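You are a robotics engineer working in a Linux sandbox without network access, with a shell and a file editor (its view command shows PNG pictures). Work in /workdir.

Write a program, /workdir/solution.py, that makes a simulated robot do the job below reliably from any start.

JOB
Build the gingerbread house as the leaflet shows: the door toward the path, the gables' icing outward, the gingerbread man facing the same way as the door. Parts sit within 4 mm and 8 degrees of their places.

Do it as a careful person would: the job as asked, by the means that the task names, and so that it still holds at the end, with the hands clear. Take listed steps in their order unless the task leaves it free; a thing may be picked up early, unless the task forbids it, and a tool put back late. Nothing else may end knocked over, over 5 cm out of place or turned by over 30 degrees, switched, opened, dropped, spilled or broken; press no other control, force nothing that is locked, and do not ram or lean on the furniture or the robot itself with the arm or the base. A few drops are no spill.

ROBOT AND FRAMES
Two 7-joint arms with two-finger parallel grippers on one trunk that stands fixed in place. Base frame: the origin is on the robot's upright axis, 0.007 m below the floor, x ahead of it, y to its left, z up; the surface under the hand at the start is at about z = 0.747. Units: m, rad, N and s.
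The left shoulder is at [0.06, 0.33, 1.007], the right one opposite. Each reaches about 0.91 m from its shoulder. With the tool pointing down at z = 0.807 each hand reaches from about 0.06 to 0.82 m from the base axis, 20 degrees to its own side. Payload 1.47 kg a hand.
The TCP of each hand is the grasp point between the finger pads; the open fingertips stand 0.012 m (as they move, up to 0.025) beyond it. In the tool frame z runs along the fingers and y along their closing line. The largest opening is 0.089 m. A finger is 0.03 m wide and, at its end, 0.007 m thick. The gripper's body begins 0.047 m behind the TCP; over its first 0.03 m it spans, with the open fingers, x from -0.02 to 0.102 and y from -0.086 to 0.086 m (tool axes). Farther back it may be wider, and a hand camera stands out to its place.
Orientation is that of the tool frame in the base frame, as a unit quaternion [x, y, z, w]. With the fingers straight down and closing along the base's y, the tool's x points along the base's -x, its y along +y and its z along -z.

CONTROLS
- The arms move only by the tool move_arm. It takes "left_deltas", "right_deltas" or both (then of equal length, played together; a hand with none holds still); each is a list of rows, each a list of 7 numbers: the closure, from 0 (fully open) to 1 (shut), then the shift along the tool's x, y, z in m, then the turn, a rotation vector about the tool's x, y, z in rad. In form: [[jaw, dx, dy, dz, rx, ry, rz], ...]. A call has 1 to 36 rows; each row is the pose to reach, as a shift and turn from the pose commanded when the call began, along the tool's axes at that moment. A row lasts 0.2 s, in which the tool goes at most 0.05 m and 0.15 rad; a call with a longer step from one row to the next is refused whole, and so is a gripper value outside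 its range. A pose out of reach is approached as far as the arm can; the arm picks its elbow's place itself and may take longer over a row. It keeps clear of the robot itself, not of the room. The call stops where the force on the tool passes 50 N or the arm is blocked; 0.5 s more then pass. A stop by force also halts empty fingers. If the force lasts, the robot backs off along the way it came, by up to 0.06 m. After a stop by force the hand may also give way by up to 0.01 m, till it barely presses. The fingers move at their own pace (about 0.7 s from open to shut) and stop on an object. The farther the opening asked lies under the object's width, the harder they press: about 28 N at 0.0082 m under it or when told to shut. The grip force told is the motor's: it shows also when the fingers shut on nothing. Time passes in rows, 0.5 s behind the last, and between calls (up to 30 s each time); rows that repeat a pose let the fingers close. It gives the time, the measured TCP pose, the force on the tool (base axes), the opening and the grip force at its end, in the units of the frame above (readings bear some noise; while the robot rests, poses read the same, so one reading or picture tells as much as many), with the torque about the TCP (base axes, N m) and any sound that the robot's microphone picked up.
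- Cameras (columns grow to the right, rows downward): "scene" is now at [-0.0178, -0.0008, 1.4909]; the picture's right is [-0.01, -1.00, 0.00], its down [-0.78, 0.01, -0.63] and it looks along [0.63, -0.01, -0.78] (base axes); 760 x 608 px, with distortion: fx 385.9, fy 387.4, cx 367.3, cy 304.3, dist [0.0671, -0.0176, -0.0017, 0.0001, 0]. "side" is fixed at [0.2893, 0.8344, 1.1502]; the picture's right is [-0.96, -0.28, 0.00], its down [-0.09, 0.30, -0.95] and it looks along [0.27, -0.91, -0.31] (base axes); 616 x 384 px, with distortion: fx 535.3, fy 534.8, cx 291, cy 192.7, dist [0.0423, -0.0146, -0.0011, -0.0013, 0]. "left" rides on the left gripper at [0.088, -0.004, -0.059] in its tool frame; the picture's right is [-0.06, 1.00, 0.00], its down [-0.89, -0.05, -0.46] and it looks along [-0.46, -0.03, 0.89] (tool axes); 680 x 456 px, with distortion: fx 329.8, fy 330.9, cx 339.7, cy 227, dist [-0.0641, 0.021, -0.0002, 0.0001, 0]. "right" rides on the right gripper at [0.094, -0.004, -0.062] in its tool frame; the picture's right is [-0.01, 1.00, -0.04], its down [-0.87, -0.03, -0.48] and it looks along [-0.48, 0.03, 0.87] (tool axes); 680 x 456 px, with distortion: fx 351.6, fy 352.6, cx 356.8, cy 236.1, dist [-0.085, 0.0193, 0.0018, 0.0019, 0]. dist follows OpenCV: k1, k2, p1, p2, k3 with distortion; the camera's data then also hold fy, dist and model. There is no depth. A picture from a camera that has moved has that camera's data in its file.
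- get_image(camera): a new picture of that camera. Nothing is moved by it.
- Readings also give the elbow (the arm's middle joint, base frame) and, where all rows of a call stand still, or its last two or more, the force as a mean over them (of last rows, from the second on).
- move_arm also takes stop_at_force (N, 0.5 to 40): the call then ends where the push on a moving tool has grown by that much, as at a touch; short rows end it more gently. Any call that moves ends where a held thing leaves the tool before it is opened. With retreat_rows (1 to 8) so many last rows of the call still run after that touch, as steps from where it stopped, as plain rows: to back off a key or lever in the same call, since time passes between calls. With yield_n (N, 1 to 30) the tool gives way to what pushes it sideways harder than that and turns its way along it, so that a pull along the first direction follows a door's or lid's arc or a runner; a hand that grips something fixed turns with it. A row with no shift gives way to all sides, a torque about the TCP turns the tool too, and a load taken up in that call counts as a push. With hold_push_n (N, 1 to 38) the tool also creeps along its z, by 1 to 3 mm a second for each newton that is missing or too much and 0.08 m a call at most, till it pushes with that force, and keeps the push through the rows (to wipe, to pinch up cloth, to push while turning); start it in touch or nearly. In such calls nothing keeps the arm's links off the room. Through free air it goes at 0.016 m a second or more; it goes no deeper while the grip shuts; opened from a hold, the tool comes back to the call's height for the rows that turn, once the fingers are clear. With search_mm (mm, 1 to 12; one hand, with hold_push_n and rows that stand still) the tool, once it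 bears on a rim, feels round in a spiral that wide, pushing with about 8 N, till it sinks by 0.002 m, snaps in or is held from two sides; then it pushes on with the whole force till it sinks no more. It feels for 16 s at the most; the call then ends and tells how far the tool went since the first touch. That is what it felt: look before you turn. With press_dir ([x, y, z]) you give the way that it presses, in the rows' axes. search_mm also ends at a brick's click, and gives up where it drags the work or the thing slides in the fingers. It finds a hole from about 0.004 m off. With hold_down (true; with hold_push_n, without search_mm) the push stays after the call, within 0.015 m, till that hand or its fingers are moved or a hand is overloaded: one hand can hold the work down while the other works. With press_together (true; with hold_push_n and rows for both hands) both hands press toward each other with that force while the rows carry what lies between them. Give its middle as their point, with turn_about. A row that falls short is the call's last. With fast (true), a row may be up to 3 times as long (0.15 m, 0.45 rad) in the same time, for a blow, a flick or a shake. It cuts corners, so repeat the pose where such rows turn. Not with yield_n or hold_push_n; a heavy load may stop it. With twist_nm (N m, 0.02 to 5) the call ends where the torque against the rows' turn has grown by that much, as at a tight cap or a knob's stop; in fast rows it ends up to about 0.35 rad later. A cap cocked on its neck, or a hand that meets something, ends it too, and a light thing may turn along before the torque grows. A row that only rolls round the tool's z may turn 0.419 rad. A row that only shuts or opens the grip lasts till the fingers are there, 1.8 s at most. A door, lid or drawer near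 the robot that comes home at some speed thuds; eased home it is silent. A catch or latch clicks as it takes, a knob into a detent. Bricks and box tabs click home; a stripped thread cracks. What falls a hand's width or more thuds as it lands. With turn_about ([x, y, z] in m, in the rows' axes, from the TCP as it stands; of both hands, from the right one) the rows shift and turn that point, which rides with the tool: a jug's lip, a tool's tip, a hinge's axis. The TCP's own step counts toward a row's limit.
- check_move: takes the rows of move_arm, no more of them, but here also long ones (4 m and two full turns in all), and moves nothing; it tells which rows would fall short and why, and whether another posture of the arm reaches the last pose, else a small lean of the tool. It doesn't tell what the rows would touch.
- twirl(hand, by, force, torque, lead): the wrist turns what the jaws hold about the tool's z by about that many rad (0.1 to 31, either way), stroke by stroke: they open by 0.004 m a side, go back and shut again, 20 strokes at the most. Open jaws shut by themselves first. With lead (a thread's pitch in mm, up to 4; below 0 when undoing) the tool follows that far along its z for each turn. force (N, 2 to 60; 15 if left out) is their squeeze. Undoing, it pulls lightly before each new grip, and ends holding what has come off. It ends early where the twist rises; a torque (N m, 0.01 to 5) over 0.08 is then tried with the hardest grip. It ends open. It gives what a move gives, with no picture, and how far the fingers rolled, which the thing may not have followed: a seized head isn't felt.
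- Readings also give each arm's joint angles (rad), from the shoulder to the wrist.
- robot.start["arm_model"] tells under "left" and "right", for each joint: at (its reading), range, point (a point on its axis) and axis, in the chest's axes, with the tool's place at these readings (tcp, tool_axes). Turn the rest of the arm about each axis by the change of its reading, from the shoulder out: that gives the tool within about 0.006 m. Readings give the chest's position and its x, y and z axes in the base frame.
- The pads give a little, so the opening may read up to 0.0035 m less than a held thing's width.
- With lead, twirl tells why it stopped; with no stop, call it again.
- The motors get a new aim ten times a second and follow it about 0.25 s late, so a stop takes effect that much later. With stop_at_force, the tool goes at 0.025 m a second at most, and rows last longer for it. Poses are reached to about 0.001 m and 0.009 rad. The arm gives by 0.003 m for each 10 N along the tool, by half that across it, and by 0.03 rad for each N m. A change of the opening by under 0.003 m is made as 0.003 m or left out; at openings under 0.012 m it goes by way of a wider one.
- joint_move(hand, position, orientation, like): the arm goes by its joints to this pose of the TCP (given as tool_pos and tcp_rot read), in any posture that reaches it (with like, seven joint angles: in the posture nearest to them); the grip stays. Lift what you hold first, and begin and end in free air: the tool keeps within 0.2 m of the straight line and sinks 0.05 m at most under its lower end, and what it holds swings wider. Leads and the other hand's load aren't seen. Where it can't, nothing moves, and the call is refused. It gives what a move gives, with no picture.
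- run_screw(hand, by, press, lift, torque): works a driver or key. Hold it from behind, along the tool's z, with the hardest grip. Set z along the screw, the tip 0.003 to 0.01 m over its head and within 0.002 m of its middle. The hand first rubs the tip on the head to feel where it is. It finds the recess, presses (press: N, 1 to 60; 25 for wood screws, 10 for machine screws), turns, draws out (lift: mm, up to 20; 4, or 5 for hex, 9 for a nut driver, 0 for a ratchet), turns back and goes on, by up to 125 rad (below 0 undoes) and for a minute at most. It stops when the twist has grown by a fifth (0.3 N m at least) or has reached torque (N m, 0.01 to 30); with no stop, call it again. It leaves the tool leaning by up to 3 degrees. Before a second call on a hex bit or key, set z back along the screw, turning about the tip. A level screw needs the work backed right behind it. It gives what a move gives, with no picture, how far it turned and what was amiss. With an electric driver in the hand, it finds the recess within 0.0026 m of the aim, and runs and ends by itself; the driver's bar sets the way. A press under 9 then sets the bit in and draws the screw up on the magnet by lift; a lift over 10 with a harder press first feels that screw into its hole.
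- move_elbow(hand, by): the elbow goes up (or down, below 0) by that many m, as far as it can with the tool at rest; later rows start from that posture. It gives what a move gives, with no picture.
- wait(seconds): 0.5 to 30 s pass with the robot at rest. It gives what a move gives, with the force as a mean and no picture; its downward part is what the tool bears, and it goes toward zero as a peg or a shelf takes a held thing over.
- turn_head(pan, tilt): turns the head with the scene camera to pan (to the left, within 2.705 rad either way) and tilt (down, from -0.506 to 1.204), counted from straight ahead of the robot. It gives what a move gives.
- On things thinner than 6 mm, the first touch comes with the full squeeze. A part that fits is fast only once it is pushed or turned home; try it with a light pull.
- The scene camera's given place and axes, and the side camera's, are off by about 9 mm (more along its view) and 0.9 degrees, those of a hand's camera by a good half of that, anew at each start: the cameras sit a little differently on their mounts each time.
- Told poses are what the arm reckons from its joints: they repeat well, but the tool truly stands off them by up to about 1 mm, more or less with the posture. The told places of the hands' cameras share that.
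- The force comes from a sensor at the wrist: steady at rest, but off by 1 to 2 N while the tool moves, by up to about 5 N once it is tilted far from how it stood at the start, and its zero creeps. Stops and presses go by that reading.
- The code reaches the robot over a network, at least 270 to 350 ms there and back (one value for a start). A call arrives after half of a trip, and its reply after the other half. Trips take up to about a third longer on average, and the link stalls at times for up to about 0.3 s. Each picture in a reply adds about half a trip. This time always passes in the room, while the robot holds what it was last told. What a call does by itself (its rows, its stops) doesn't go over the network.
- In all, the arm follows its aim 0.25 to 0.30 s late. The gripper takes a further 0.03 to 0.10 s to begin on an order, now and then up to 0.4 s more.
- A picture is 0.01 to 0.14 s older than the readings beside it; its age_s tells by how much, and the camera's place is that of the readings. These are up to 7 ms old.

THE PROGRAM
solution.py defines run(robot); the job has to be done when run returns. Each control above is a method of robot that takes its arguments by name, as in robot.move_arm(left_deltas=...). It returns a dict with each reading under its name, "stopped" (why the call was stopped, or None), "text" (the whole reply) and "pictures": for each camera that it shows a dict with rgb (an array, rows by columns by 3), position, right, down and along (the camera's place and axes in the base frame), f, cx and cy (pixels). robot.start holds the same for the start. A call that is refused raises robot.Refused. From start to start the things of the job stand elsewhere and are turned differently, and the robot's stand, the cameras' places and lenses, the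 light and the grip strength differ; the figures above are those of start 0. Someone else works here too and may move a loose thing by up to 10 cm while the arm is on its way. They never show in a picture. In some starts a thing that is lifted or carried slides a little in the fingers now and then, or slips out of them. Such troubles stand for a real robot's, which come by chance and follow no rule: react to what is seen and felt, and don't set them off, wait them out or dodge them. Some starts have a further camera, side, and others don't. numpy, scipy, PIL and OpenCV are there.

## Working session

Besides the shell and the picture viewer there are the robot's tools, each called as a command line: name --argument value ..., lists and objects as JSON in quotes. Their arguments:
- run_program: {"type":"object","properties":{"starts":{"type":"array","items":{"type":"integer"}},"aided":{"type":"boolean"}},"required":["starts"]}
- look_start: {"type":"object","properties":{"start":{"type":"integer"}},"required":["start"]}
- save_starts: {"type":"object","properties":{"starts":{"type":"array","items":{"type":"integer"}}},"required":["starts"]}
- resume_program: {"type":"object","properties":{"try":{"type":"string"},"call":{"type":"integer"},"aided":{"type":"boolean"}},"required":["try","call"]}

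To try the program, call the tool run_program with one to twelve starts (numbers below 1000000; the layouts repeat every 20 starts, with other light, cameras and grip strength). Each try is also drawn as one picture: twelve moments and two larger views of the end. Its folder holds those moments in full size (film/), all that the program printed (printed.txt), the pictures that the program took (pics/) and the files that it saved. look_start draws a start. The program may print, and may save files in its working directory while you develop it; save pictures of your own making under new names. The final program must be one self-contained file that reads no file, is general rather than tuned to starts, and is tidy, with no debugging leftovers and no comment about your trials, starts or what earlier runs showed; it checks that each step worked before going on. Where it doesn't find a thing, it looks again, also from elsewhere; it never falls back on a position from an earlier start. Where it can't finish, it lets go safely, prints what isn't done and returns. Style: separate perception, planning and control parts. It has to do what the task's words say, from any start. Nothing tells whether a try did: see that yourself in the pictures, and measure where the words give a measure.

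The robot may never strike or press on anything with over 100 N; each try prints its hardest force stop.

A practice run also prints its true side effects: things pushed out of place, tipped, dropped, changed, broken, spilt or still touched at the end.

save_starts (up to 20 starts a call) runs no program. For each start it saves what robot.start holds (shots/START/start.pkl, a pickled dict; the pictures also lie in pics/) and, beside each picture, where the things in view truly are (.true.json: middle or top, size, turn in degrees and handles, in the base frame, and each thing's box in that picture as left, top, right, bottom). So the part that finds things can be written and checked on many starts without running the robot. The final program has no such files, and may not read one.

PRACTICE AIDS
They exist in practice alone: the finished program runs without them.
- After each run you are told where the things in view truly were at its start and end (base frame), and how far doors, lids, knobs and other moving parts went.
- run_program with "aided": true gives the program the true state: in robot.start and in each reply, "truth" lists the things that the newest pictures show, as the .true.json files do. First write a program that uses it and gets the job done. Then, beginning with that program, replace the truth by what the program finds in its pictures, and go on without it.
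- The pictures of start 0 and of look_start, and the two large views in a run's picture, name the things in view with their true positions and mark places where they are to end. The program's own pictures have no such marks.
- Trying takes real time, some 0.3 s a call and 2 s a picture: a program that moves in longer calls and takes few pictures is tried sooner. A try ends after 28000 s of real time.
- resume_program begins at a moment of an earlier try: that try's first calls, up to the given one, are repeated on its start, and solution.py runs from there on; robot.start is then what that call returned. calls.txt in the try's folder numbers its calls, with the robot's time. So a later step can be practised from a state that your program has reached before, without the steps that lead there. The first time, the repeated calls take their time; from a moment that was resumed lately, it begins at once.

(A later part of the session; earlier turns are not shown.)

```bash
cd /workdir && cat dev/data.py dev/t_parts.py dev/t_head.py dev/t_cal.py dev/sheet.py dev/par.sh; cat dev/proto.py
```

```text
import pickle,glob,sys,json
sys.path.insert(0,'/workdir/dev')
import numpy as np,cv2
RUN={n:(f'016_start{n}' if n in(2,4,7) else f'017_start{n}' if n<12 else f'018_start{n}') for n in range(20)}
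def load(n):
    d=pickle.load(open(f'/workdir/runs/{RUN[n]}/shots.pkl','rb'))
    for s in d['shots']: s['pic']['rgb']=cv2.imdecode(s['pic']['rgb'],1)
    d['start']=pickle.load(open(f'/workdir/shots/{n}/start.pkl','rb'))
    return d
from lib import *
SH={'house base':BASE,'gingerbread board':RACK_BOARD,'roof board':ROOF_BOARD,'gingerbread leaflet':LEAFLET,'door gable':DOOR_GABLE,'window gable':WINDOW_GABLE,'side wall':SIDE_WALL,'roof panel':ROOF_PANEL,'gingerbread chimney':CHIMNEY,'gingerbread tree':TREE,'gingerbread man':MAN,'peppermint stick':STICK}
def thing_of(t):
    sh=SH[t['name']];z=t['foot_top_z'][0]+{BASE:SLAB,RACK_BOARD:BOARD,ROOF_BOARD:BOARD}.get(sh,0)
    th=Thing(sh,shift(*t['centre'][:2],z)@turn('z',t['yaw']));th.t=t
    return th
def truths(lists):
    out={}
    for l in lists:
        for t in l or []:
            if t['name'] in SH: out[(t['name'],round(t['centre'][0],2),round(t['centre'][1],2))]=t
    return [thing_of(t) for t in out.values()]
def get(n):
    d=load(n);cams={k:Camera() for k in('left','right','scene')};V={}
    for s in d['shots']:
        hand=Thing(fingers(round(s['width'],3)),s['tool']) if s['tool'] is not None else None
        v=View(s['pic'],cams[s['cam']],hand);v.cam=s['cam'];V.setdefault(s['tag'],[]).append(v)
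    T=truths([s['truth'] for s in d['shots']]+[json.load(open(f))['things'] for f in glob.glob(f'/workdir/shots/{n}/pics/*.true.json')])
    return V,cams,T
def draw(view,things,others=(),k=2,col=(0,255,0),im=None):
    if im is None: im=cv2.resize(view.rgb,None,fx=k,fy=k,interpolation=cv2.INTER_CUBIC)
    for th in things:
        idx,w=shown_edges(th,view,[o for o in list(things)+list(others) if o is not th])
        for u in view.project(carried(th.pose,th.shape.edges[idx,0])):
            cv2.circle(im,tuple(np.round(((u+.5)*k-.5)*16).astype(int)),12,col,-1,cv2.LINE_AA,4)
    return im
def save(name,ims,cols=3):
    h=max(i.shape[0] for i in ims);w=max(i.shape[1] for i in ims)
    ims=[np.pad(i,((0,h-i.shape[0]),(0,w-i.shape[1]),(0,0))) for i in ims]
    while len(ims)%cols: ims.append(ims[0]*0)
    cv2.imwrite(name,np.vstack([np.hstack(ims[i:i+cols]) for i in range(0,len(ims),cols)])[...,::-1])
def crop(im,view,p,k,hw,hh):
    u=(view.project(p)*k).astype(int);P=np.pad(im,((2000,2000),(2000,2000),(0,0)))
    u=np.clip(u,-500,3000)
    return P[2000+u[1]-hh:2000+u[1]+hh,2000+u[0]-hw:2000+u[0]+hw].copy()
np.set_printoptions(precision=2,suppress=True,linewidth=200)
def getc(n):
    V,cams,T=get(n);B,c=pickle.load(open('/workdir/dev/cal.pkl','rb'))[n]
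    for k in c: cams[k].correction=c[k]
    for t in T:
        if t.shape is BASE: t.pose=B
    return V,cams,T
def one(T,sh): return next((t for t in T if t.shape is sh),None)
from data import *
import time
F=pickle.load(open('fit.pkl','rb'))
for n in map(int,sys.argv[1:]):
    V,c,T=getc(n);tr=[Thing(SH[t['name']],P) for t,P in F[n]];t0=time.time();o=[]
    for a,(t,P) in zip(tr,F[n]): a.t=t
    T=tr;table=one(T,BASE).pose[2,3]-SLAB
    known=[t for t in T if t.shape in(BASE,RACK_BOARD,ROOF_BOARD)]
    for bs,vs,shapes in((RACK_BOARD,V['left'],(DOOR_GABLE,DOOR_GABLE,SIDE_WALL,SIDE_WALL,MAN,TREE)),(ROOF_BOARD,V['right'],(ROOF_PANEL,ROOF_PANEL,CHIMNEY,STICK,STICK))):
        P=one(T,bs).points
        fo=find_parts(shapes,vs,known,table,P.min(0)[:2]-.09,P.max(0)[:2]+.09)
        if len(fo)<len(shapes): o.append('MISSING')
        for f in fo:
            t=min([t for t in T if t.shape.pinches],key=lambda t:length(t.middle-f.middle))
            tilt=np.degrees(np.arccos(min(1,abs(f.pose[2,2]))));err=length(f.middle-t.t['centre'])*1e3
            s='%s %.2f'%(f.shape.name[-4:],f.score)
            if err>2.5 or tilt>2 or t.t['tilt']: s+=' (err %.0f tilt %.0f/%d)'%(err,tilt,t.t['tilt'])
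            others=[x for x in known+fo if x is not f]
            if len(f.shape.alike)>1:
                ways=sum((decorations(f,sh,vs,others) for sh in((DOOR_GABLE,WINDOW_GABLE) if f.shape is DOOR_GABLE else(f.shape,))),[])
                ok=[w for w in ways if w.shape is t.shape and min(angle_between(w.pose@ch,t.pose) for ch in t.shape.same)<30]
                s+=' [%.0f/%.0f]'%(ok[0].score,max(w.score for w in ways if w is not ok[0])) if ok else ' WRONG'
            o.append(s)
    print(n,' '.join(o),'%.0fs'%(time.time()-t0),flush=True)
from data import *
import time
for n in range(20):
    V,c,T=get(n);t0=time.time();H=V['head'];o=[]
    for sh,low,high,cell in((BASE,(.15,-.65,.735),(1.0,.65,.765),.005),(RACK_BOARD,0,0,0),(ROOF_BOARD,0,0,0),(LEAFLET,(.4,-.6,.74),(1.2,.6,1.02),.008)):
        if cell: vol=Volume(H,np.array(low),np.array(high),cell)
        C=vol.candidates(sh,[shift(z=.745)@a for a in turned_round(sh,resting(sh,-UP),vol.cell)],5)
        t=one(T,sh)
        Fi=[fitted(x,H,belief=freedom((.02,.02,.003),(.1,.1,10))) for x in C]
        for f in Fi: f.p=paint_support(f,H)
        k=int(np.argmax([f.score*f.p for f in Fi]));f=Fi[k]
        o.append('%s k%d %.2f %.2f %.2f '%(sh.name[:4],k,C[k].score,f.score,f.p)+(str((difference(f.pose,t.pose,t.middle)[[0,1,5]]*[1e3,1e3,57.3]).round().astype(int).tolist()) if t else str((f.pose[:2,3]).round(2))))
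    print(n,' | '.join(o),'%.1fs'%(time.time()-t0))
from data import *
import time
out={}
for n in range(20):
    V,cams,T=get(n);t0=time.time()
    b=[t for t in T if t.shape is BASE][0];B=Thing(BASE,b.pose.copy())
    calibrate(B,V['base'])
    per=[difference(fitted(B,[v],belief=freedom(.003,.02),reaches=(3,2)).pose,B.pose,B.middle)[:3]*1e3 for v in V['base']]
    print(n,'%.2f'%B.score,difference(B.pose,b.pose,b.middle)[[0,1,2,5]]*[1e3,1e3,1e3,57.3],*[difference(cams[k].correction,IDENTITY,np.zeros(3))*([1e3]*3+[57.3]*3) for k in('left','right')],np.std(per,0),'%.1fs'%(time.time()-t0))
    out[n]=(B.pose,{k:c.correction for k,c in cams.items()})
pickle.dump(out,open('/workdir/dev/cal.pkl','wb'))
import sys
from PIL import Image, ImageDraw
def sheet(files,out,cols=2,scale=1.0,rot=0,crop=None):
    ims=[Image.open(f).convert('RGB') for f in files]
    if crop: ims=[i.crop(crop) for i in ims]
    ims=[i.rotate(rot).resize((int(i.width*scale),int(i.height*scale)),Image.LANCZOS) for i in ims]
    w=max(i.width for i in ims);h=max(i.height for i in ims)
    W=Image.new('RGB',(w*cols,h*((len(ims)+cols-1)//cols)))
    for k,(i,f) in enumerate(zip(ims,files)):
        ImageDraw.Draw(i).text((3,3),'/'.join(f.split('/')[-3:]),fill=(255,255,0))
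        W.paste(i,((k%cols)*w,(k//cols)*h))
    W.save(out)
if __name__=='__main__':
    sheet(sys.argv[5:],sys.argv[1],int(sys.argv[2]),float(sys.argv[3]),int(sys.argv[4]))
#!/bin/bash
# par.sh script n...
export OMP_NUM_THREADS=1 OPENBLAS_NUM_THREADS=1
s=$1; shift
printf '%s\n' "$@" | xargs -P2 -n1 python3 $s 2>&1
import numpy as np, cv2, pickle
from scipy.spatial.transform import Rotation as Rot
def Rz(a): return Rot.from_rotvec([0,0,a]).as_matrix()
def Ry(a): return Rot.from_rotvec([0,a,0]).as_matrix()
def Rx(a): return Rot.from_rotvec([a,0,0]).as_matrix()
DOWN=np.diag([-1.,1,-1]); D=np.radians
def unit(v): return np.asarray(v,float)/np.linalg.norm(v)
def pose(R=np.eye(3),p=(0,0,0)):
    T=np.eye(4);T[:3,:3]=R;T[:3,3]=p;return T
inv=np.linalg.inv
def up(T,h): return pose(p=(0,0,h))@T
class Arm:
    def __init__(s,robot,side):
        s.r=robot;s.side=side;s.jaw=0.;s.take(robot.start);s.C=s.T.copy();s.log=[];s.S=np.array([.06,.33 if side=='left' else -.33,1.007])
    def take(s,rep):
        s.rep=rep
        s.T=pose(Rot.from_quat(rep[s.side+'_tcp_rot']).as_matrix(),rep[s.side+'_tool_pos'])
        s.q=np.array(rep[s.side+'_joint angles']);s.w=rep[s.side+'_width'];s.f=np.array(rep[s.side+'_wrist_force'])
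    def frame(s,p,z):
        v=p-0.2468*z-s.S;u=unit(v-(v@z)*z);return u,np.cross(z,u),np.linalg.norm(v-0.076*u)
    def roll(s,T):
        u,v,_=s.frame(T[:3,3],T[:3,2]);return np.arctan2(T[:3,0]@v,T[:3,0]@u)
    def cost(s,T):
        r=s.frame(T[:3,3],T[:3,2])[2]
        return max(0,r-0.60)*50+max(0,r-.635)*500+max(0,0.22-r)*50+max(0,abs(s.roll(T))-2.5)*5+max(0,abs(s.roll(T))-2.8)*50+(1+T[2,2])*3
    def send(s,Ts,tag='',**kw):
        for k in range(0,len(Ts),36):
            rows=[]
            for T in Ts[k:k+36]:
                d=inv(s.C)@T;rows.append([s.jaw,*map(float,d[:3,3]),*map(float,Rot.from_matrix(d[:3,:3]).as_rotvec())])
            rep=s.r.move_arm(**{s.side+'_deltas':rows},**kw);s.take(rep)
            s.C=Ts[k:k+36][-1].copy()
            if rep['stopped'] or np.linalg.norm((s.C-s.T)[:3,3])>.004:
                s.C=s.T.copy()
                if not rep['stopped']: print(rep['text'])
            else: s.log.append((tag,s.C.copy(),s.T.copy(),s.q))
            if rep['stopped']: break
        e=inv(Ts[-1])@s.T
        print(f"t{rep['time']:.0f}",s.side,tag,'err',((s.T-Ts[-1])[:3,3]*1000).round(1),(Rot.from_matrix(e[:3,:3]).as_rotvec()*1000).round(0),'f',s.f,'w',s.w,rep[s.side+'_gripper_force'],'q',s.q.round(1),rep['stopped'] or '',[l for l in rep['text'].split('\n') if 'sound' in l.lower() or 'heard' in l.lower()] or '')
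        return rep
    def path(s,A,B,step,turn=0.13):
        r0,r1=s.roll(A),s.roll(B)
        if A is s.C:
            j=s.q[6]*(-1 if s.side=='left' else 1)
            r0+=2*np.pi*round((j-r0)/(2*np.pi))
        n=1
        while True:
            Ts=[A]
            for t in np.arange(1,n+1)/n:
                p=A[:3,3]*(1-t)+B[:3,3]*t;z=unit(A[:3,2]*(1-t)+B[:3,2]*t);u,v,_=s.frame(p,z);r=r0*(1-t)+r1*t
                x=u*np.cos(r)+v*np.sin(r);Ts.append(pose(np.array([x,np.cross(z,x),z]).T,p))
            if abs(r1-r0)/n<2*turn and all(np.linalg.norm((a-b)[:3,3])<=step and Rot.from_matrix(a[:3,:3].T@b[:3,:3]).magnitude()<=turn for a,b in zip(Ts,Ts[1:])): return Ts[1:]
            n+=1
    def go(s,*Ts,step=0.04,tag='',**kw):
        P=[];A=s.C
        for B in Ts: P+=s.path(A,B,step);A=B
        return s.send(P,tag,**kw)
    def grip(s,w,tag=''):
        s.jaw=float(np.clip(1-w/0.089,0,1));return s.send([s.C]*2,'grip '+tag)
    def transit(s,B,H,tag=''):
        a=s.C.copy();a[2,3]=max(a[2,3],H);b=B.copy();b[2,3]=max(b[2,3],H)
        s.go(a,b,B,tag=tag)
def run(robot):
    A={k:Arm(robot,k) for k in('left','right')}
    known={}
    def truth(cam='scene'):
        return robot.get_image(camera=cam)['truth']
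    H={'gingerbread chimney':.041,'roof panel':.027,'house base':.024}
    def Tof(t):
        return pose(Rz(D(t['yaw'])),[*t['centre'][:2],t['foot_top_z'][0]+(.010 if t['name']=='house base' else 0)])
    def park(a): a.transit(pose(Rz(D(60 if a.side=='left' else -60))@DOWN,[.36,.45*np.sign(a.S[1]),1.05]),1.0,'park')
    for a in A.values(): park(a)
    T0=truth();things={}
    for t in T0: things.setdefault(t['name'],[]).append(t)
    def fresh(t,a):
        c=[u for u in truth(a.side) if u['name']==t['name']]
        c=[u for u in c if np.linalg.norm(np.subtract(u['centre'],t['centre']))<0.12]
        if not c: print('NOT SEEN',t['name']);return t
        u=min(c,key=lambda u:np.linalg.norm(np.subtract(u['centre'],t['centre'])))
        if np.linalg.norm(np.subtract(u['centre'],t['centre']))>0.002: print('MOVED',t,u)
        return u
    base=things['house base'][0]
    c35,s35=np.cos(D(35)),np.sin(D(35))
    def roofT(sg): return pose(Rz(0 if sg>0 else np.pi),[0,.031,0])@pose(Ry(D(35)),[0,0,.105])@pose(p=(.0726-.0355-.0008,0,0))
    steps=[('door gable',0,'left',pose(p=(0,-.018,0)),0),('window gable',0,'left',pose(Rz(np.pi),(0,.080,0)),0),
      ('side wall',0,'left',pose(Rz(np.pi/2),(-.047,.031,0)),1),('side wall',1,'left',pose(Rz(np.pi/2),(.047,.031,0)),1),
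      ('roof panel',0,'right',roofT(-1),1),('roof panel',1,'right',roofT(1),1),('gingerbread chimney',0,'right',pose(p=(0,.031,.1036)),1),
      ('gingerbread man',0,'left',pose(p=(.092,-.03,0)),0),('gingerbread tree',0,'left',pose(p=(-.092,-.03,0)),1),
      ('peppermint stick',0,'right',pose(p=(-.036,-.072,0)),2),('peppermint stick',1,'right',pose(p=(.036,-.072,0)),2)]
    last=None
    for name,k,side,G,sym in steps:
        a=A[side];t=things[name][k]
        print('=====',name)
        if t['tilt']>8: print('skip tilted');continue
        if last and last is not a: park(last)
        last=a
        tip={'door gable':.075,'window gable':.075,'side wall':.045,'roof panel':.0105,'gingerbread chimney':.022,'gingerbread man':.045,'gingerbread tree':.048,'peppermint stick':.033}[name]
        opening={'roof panel':.034,'gingerbread chimney':.046,'peppermint stick':.028}.get(name,.024)
        best=None;B=Tof(base)
        for gy in ((0,180) if name not in('roof panel','peppermint stick') else (0,90,180,270)):
          for tilt in ((0,-15,15,-30,30) if 'gable' in name or 'wall' in name else (-35,-18,0,18,35) if name=='roof panel' and gy%180==0 else (0,)):
            g=pose(Rz(D(gy))@Ry(D(tilt))@DOWN,(0,0,tip+.005))@pose(p=(0,0,-.0245+.005))
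            if name=='roof panel' and tilt:
                g=pose(Rz(D(gy)),(0,0,tip))@pose(p=(-np.sign(tilt)*-.004,0,0))@pose(Ry(D(tilt))@DOWN)@pose(p=(np.sign(tilt)*.015,0,-.0245))
            for sy in ((0,),(0,180),(0,))[sym]:
                goal=G@pose(Rz(D(sy)));P=B@goal@g
                if name=='peppermint stick':
                    goal=G@pose(Rz(D(-gy)));P=B@goal@g
                if name in('gingerbread man','gingerbread tree') and (inv(B)@P)[0,0]*G[0,3]<0: continue
                c=a.cost(Tof(t)@g)+a.cost(P)+a.cost(up(P,.06))+a.cost(P@pose(p=(0,0,-.05)))
                if best is None or c<best[0]: best=(c,g,goal,gy,tilt,sy)
        c,g,goal=best[:3];print('plan',round(c,2),best[3:])
        zs=B[2,3]
        a.jaw=1-opening/.089
        a.transit(up(Tof(t)@g,.06),zs+.22,'to part')
        t=fresh(t,a);P=Tof(t)@g
        a.go(up(P,.04),tag='hover');t=fresh(t,a);P=Tof(t)@g;a.go(up(P,.039),tag='hover')
        a.go(P,step=.015,tag='down')
        a.grip(0)
        ginv=inv(Tof(t))@a.T
        a.go(up(a.C,.03),step=.01,tag='lift')
        def inhand():
            c=[u for u in truth(a.side) if u['name']==name]
            e=(a.T@inv(ginv));cen=(e@[0,0,t['size'][2]/2,1])[:3]
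            if c:
                u=min(c,key=lambda u:np.linalg.norm(u['centre']-cen));print('   INHAND',((u['centre']-cen)*1000).round(0),'tilt',u['tilt'],'exp',round(np.degrees(np.arccos(min(1,e[2,2])))),'dyaw',round((u['yaw']-np.degrees(np.arctan2(e[1,0],e[0,0]))+180)%360-180))
            else: print('   INHAND not seen')
        P=B@goal@g
        inhand()
        a.transit(up(P,.05),zs+.24,'carry');inhand()
        if a.w<.004: print('LOST');truth();continue
        base=fresh(base,a);P=Tof(base)@goal@g
        a.go(up(P,.022),step=.015,tag='above',stop_at_force=8)
        a.go(up(P,.004),step=.003,tag='in',stop_at_force=6)
        a.go(up(P,-.002),step=.001,tag='seat',stop_at_force=3) if not a.rep['stopped'] else None
        a.grip(opening,'open')
        a.go(a.C@pose(p=(0,0,-.05)),step=.015,tag='out')
        c=[u for u in truth(a.side) if u['name']==name];cen=(Tof(base)@goal@[0,0,t['size'][2]/2,1])[:3]
        if c:
            u=min(c,key=lambda u:np.linalg.norm(u['centre']-cen));print('   PLACED',(Tof(base)[:3,:3].T@(u['centre']-cen)*1000).round(0),'tilt',u['tilt'],'yaw',u['yaw']-base['yaw'])
    park(last)
    pickle.dump({k:a.log for k,a in A.items()},open('log.pkl','wb'))
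```

```bash
cd /workdir && P=runs/006_start3/pics; python3 dev/sheet.py pics/ih1.png 3 0.8 0 $P/007_left.png $P/009_left.png $P/018_left.png $P/051_left.png $P/053_left.png $P/062_left.png $P/097_right.png $P/099_right.png $P/107_right.png; python3 dev/sheet.py pics/ih2.png 3 0.8 0 $P/141_right.png $P/143_right.png $P/152_right.png $P/164_left.png $P/166_left.png $P/171_left.png $P/197_right.png $P/199_right.png $P/207_right.png; ls start0/pics runs/006_start3
```

```text
runs/006_start3:
calls.txt
film
film.png
log.pkl
pics
printed.txt
solution.py

start0/pics:
000_left.json
000_left.png
000_right.json
000_right.png
000_scene.json
000_scene.png
000_side.json
000_side.png
```

View /workdir/pics/ih1.png

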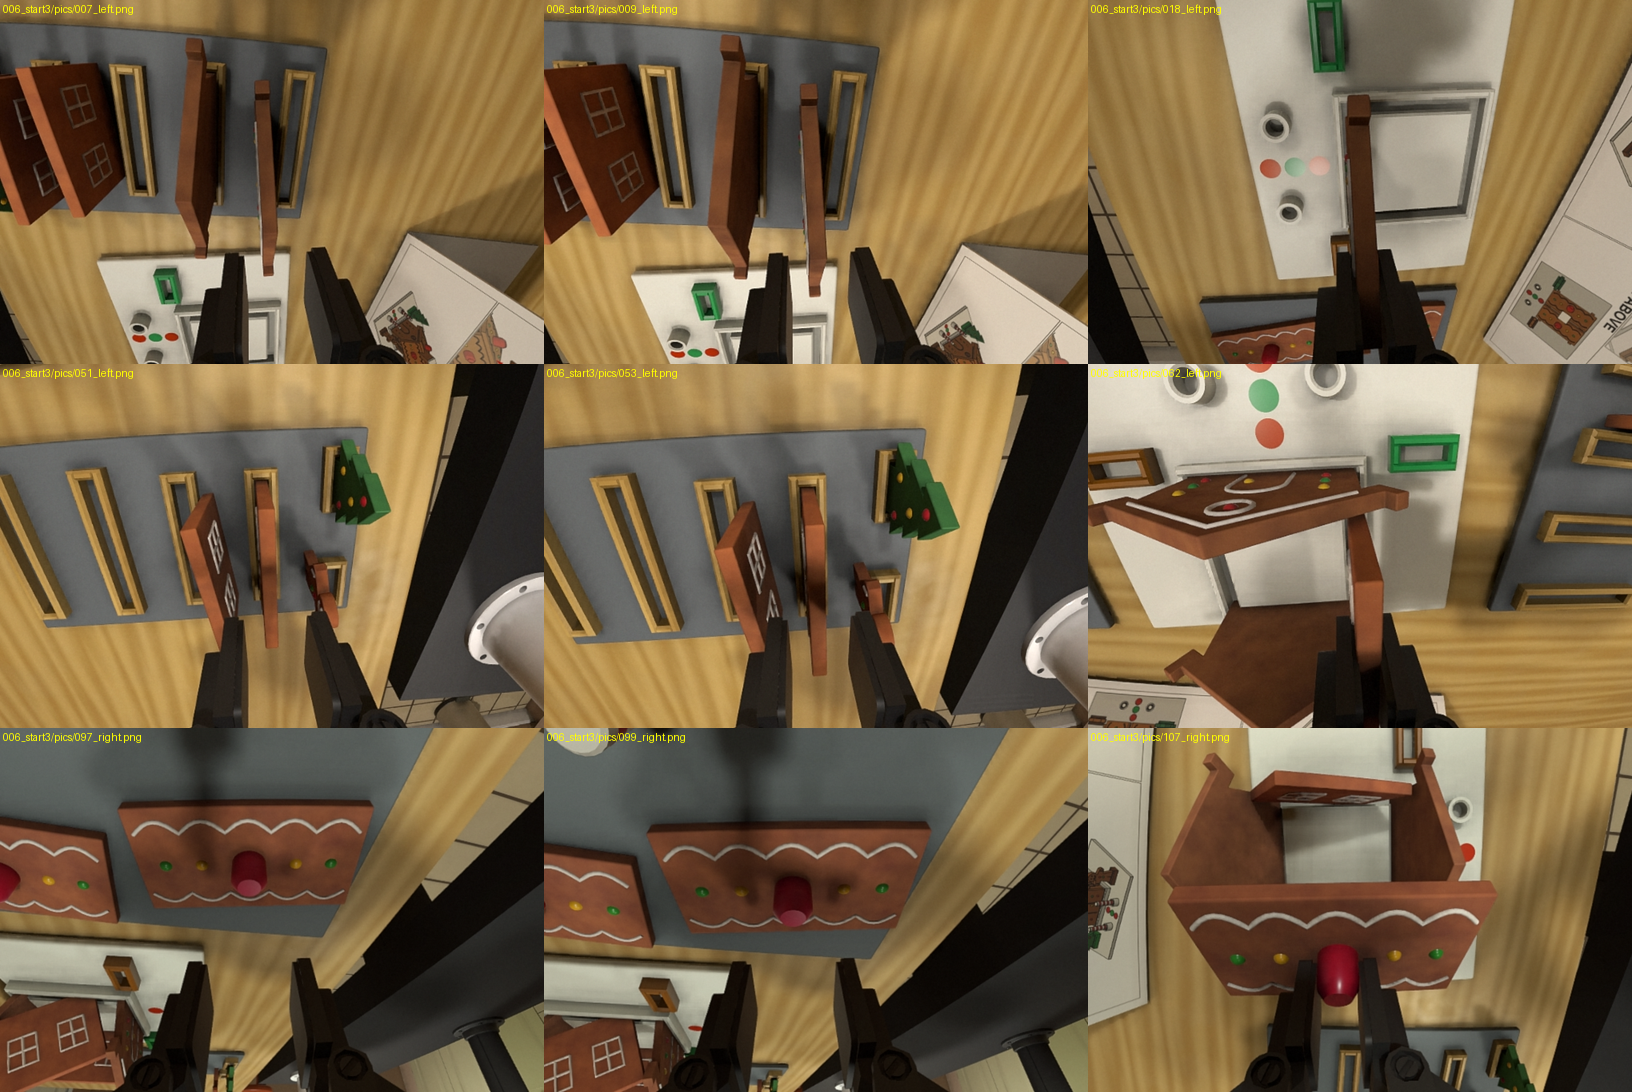

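View /workdir/pics/ih2.png

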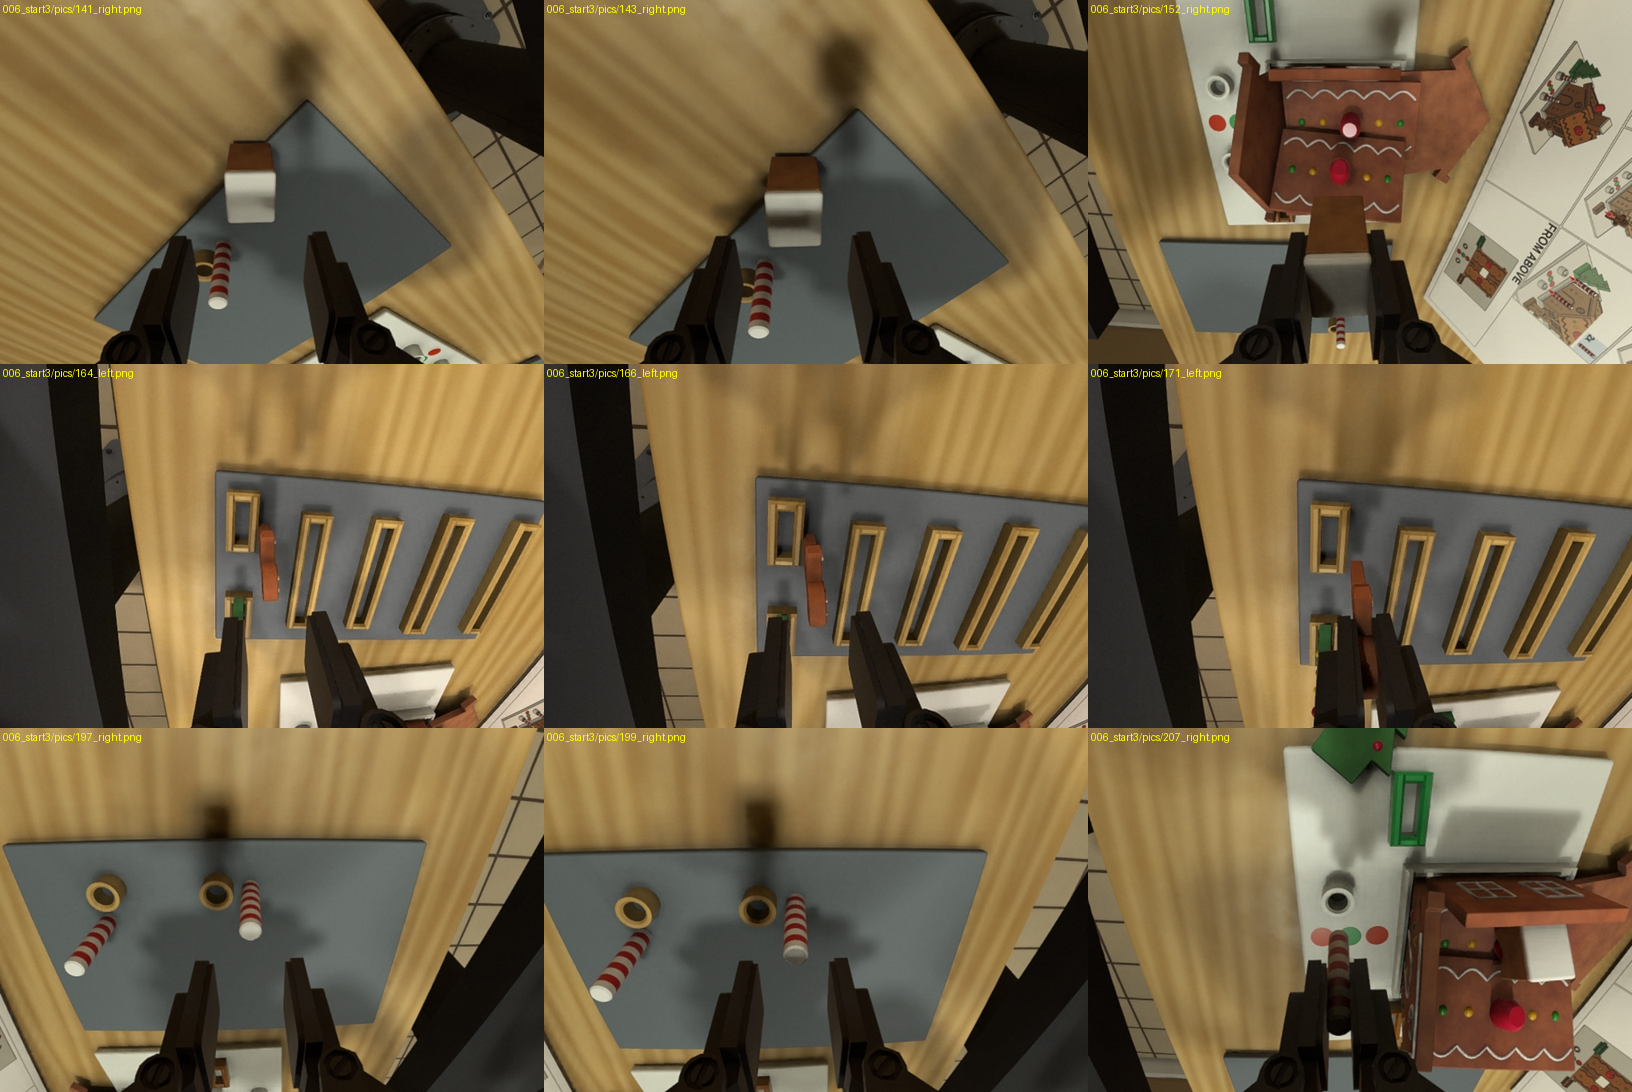

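```bash
cd /workdir && df -h . | tail -1; du -sh runs; for r in 009_start11 012_start11 013_start7; do echo == $r; grep -a "grip" runs/$r/printed.txt | cut -c1-170 | head -12; done; head -20 runs/013_start7/calls.txt | cut -c1-200; cat runs/006_start3/pics/007_left.json
```

```text
/dev/vda        252G  2.7G   79G   4% /
1.2G	runs
== 009_start11
== 012_start11
== 013_start7
1 3.1 s move_arm
2 6.2 s move_arm
3 6.4 s get_image
4 10.2 s move_arm
5 10.5 s get_image
6 11.7 s move_arm
7 11.9 s get_image
8 13.1 s move_arm
9 14.5 s move_arm
10 16.2 s move_arm
11 16.4 s get_image
12 18.0 s move_arm
13 18.3 s get_image
14 20.5 s move_arm
15 20.8 s get_image
16 22.9 s move_arm
17 23.2 s get_image
18 25.4 s move_arm
19 25.6 s get_image
20 27.8 s move_arm
{"position": [0.4862, 0.3127, 0.975], "right": [0.9807, 0.1784, 0.0799], "down": [0.1247, -0.8858, 0.4471], "along": [0.1505, -0.4285, -0.891], "f": 329.7, "cx": 339.0, "cy": 236.2, "fy": 330.9, "dist": [-0.0457, -0.0017, 0.0006, -0.0007, 0], "model": "radial", "age_s": 0.112}
```

```bash
cd /workdir && for r in 008_start11 009_start11 010_start11 011_start11 012_start11 013_start7; do echo == $r; cut -c1-200 runs/$r/printed.txt | head -14; done; grep -a "grip " runs/006_start3/printed.txt | cut -c1-170 | head
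```

```text
== 008_start11
== 009_start11
== 010_start11
== 011_start11
0.0173 28.0 [0.7, 0.5, -0.4] []
0.0173 27.7 [0.5, 0.6, -0.5] []
0.0173 28.3 [0.4, 0.3, -0.4] []
== 012_start11
0.019 0.0192 0.1 [0.6, 0.5, -0.4] None []
0.019 0.0192 0.2 [0.6, 0.4, -0.6] None []
0.018 0.0187 2.2 [0.6, 0.4, -0.5] None []
0.018 0.0187 1.9 [0.8, 0.4, -0.5] None []
0.017 0.0187 5.0 [0.5, 0.4, -0.3] None []
0.017 0.0187 5.0 [0.6, 0.5, -0.6] None []
0.016 0.0187 7.3 [0.6, 0.3, -0.3] None []
0.016 0.0187 7.7 [0.9, 0.4, -0.2] None []
lift 0.0187 7.4 [0.6, 0.4, -1.2] None []
0.016 0.0187 8.0 [0.7, 0.4, -1.3] None []
== 013_start7
    [0.492, 0.188, 0.808] 78.0 0 [0.491 0.188 0.855]
t18 left lift err [ 0.6 -0.3  0. ] [ 0.  0. -0.] f [ 0.1 -0.2 -0.6] w 0.0077 28.1 q [ 0.5  0.1 -0.2  2.2  0.   0.8 -1.5]  
    [0.492, 0.188, 0.83] 78.0 0 [0.492 0.188 0.877]
t20 left side err [ 0.1 -0.5 -0.6] [ 0. -0. -0.] f [-0.1  0.1 -0.7] w 0.0077 27.7 q [ 0.6  0.1 -0.1  2.2  0.   0.8 -1.4]  
    [0.492, 0.139, 0.829] 78.0 0 [0.491 0.138 0.876]
t23 left side err [ 0.  -0.4 -1. ] [-2. -1. -0.] f [-0.1  0.  -0.7] w 0.0077 27.6 q [ 0.6  0.2 -0.1  2.1  0.   0.9 -1.3]  
    [0.492, 0.089, 0.829] 78.0 0 [0.491 0.088 0.876]
t25 left side err [ 0.2  0.3 -1.6] [-2. -1. -0.] f [ 0.1  0.1 -0.9] w 0.0077 28.0 q [ 0.7  0.3 -0.1  2.   0.   0.9 -1.2]  
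    [0.492, 0.038, 0.824] 78.0 0 [0.492 0.039 0.875]
t28 left side err [ 0.  -0.8 -1.4] [ 0.  0. -0.] f [ 0.   0.  -0.7] w 0.0077 28.5 q [ 0.7  0.4 -0.1  1.8  0.   0.9 -1.1]  
    [0.492, -0.012, 0.824] 78.0 0 [ 0.491 -0.012  0.876]
t21 left grip  err [-0.5 -0.2 -0.2] [-2.  4.  1.] f [ 0.5 -0.2 -0.2] w 0.0074 27.5 q [ 0.5  0.1 -0.2  2.2  0.   0.8  2. ]  
t35 left grip open err [0. 0. 0.] [-0. -0. -0.] f [0.5 0.3 0.1] w 0.0238 0.1 q [ 0.8  0.3 -0.1  2.   0.   0.9  2.4]  
t46 left grip  err [-0.1  0.2 -0.5] [ 4. -1. -2.] f [0.7 0.1 0. ] w 0.007 27.7 q [ 0.5 -0.  -0.3  2.4 -0.   0.7  1.9]  
t62 left grip open err [ 0.  -0.9 -0.2] [-0.  0. -0.] f [ 0.8  0.  -0.5] w 0.0242 0.1 q [ 0.6  0.5 -0.   1.6  0.   1.  -0.8]  
t74 left grip  err [0.2 0.  0.2] [3. 0. 4.] f [0.2 0.3 0.2] w 0.0074 27.6 q [ 0.5 -0.3 -0.2  2.8 -0.1  0.6 -1.1]  
t90 left grip open err [0. 0. 0.] [-2. -0.  0.] f [ 0.4  0.1 -0.1] w 0.0238 0.1 q [ 0.7  0.4 -0.2  2.   0.1  0.8 -2.4]  
t103 left grip  err [-0.9  0.3  0. ] [0. 0. 4.] f [ 0.5 -0.1  0.3] w 0.0074 28.1 q [ 0.5 -0.2 -0.2  2.7 -0.1  0.6 -1. ]  
t118 left grip open err [-1.  -0.1 -0.8] [-0.  0.  0.] f [ 0.8 -0.2 -0.1] w 0.0246 0.0 q [ 0.7  0.5 -0.   1.7  0.   1.  -2.3]  
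t138 right grip  err [0.8 0.7 0.7] [-0.  4. -4.] f [-0.5  0.2  1. ] w 0.0175 28.0 q [ 0.1 -0.   0.   2.6  0.5  0.7  0.9]  
t153 right grip open err [-0.2  0.2  1.2] [3. 0. 0.] f [ 0.  -0.5  0. ] w 0.0339 0.0 q [ 0.5  0.6  0.4  1.5 -0.5  1.3  2.4]  
```

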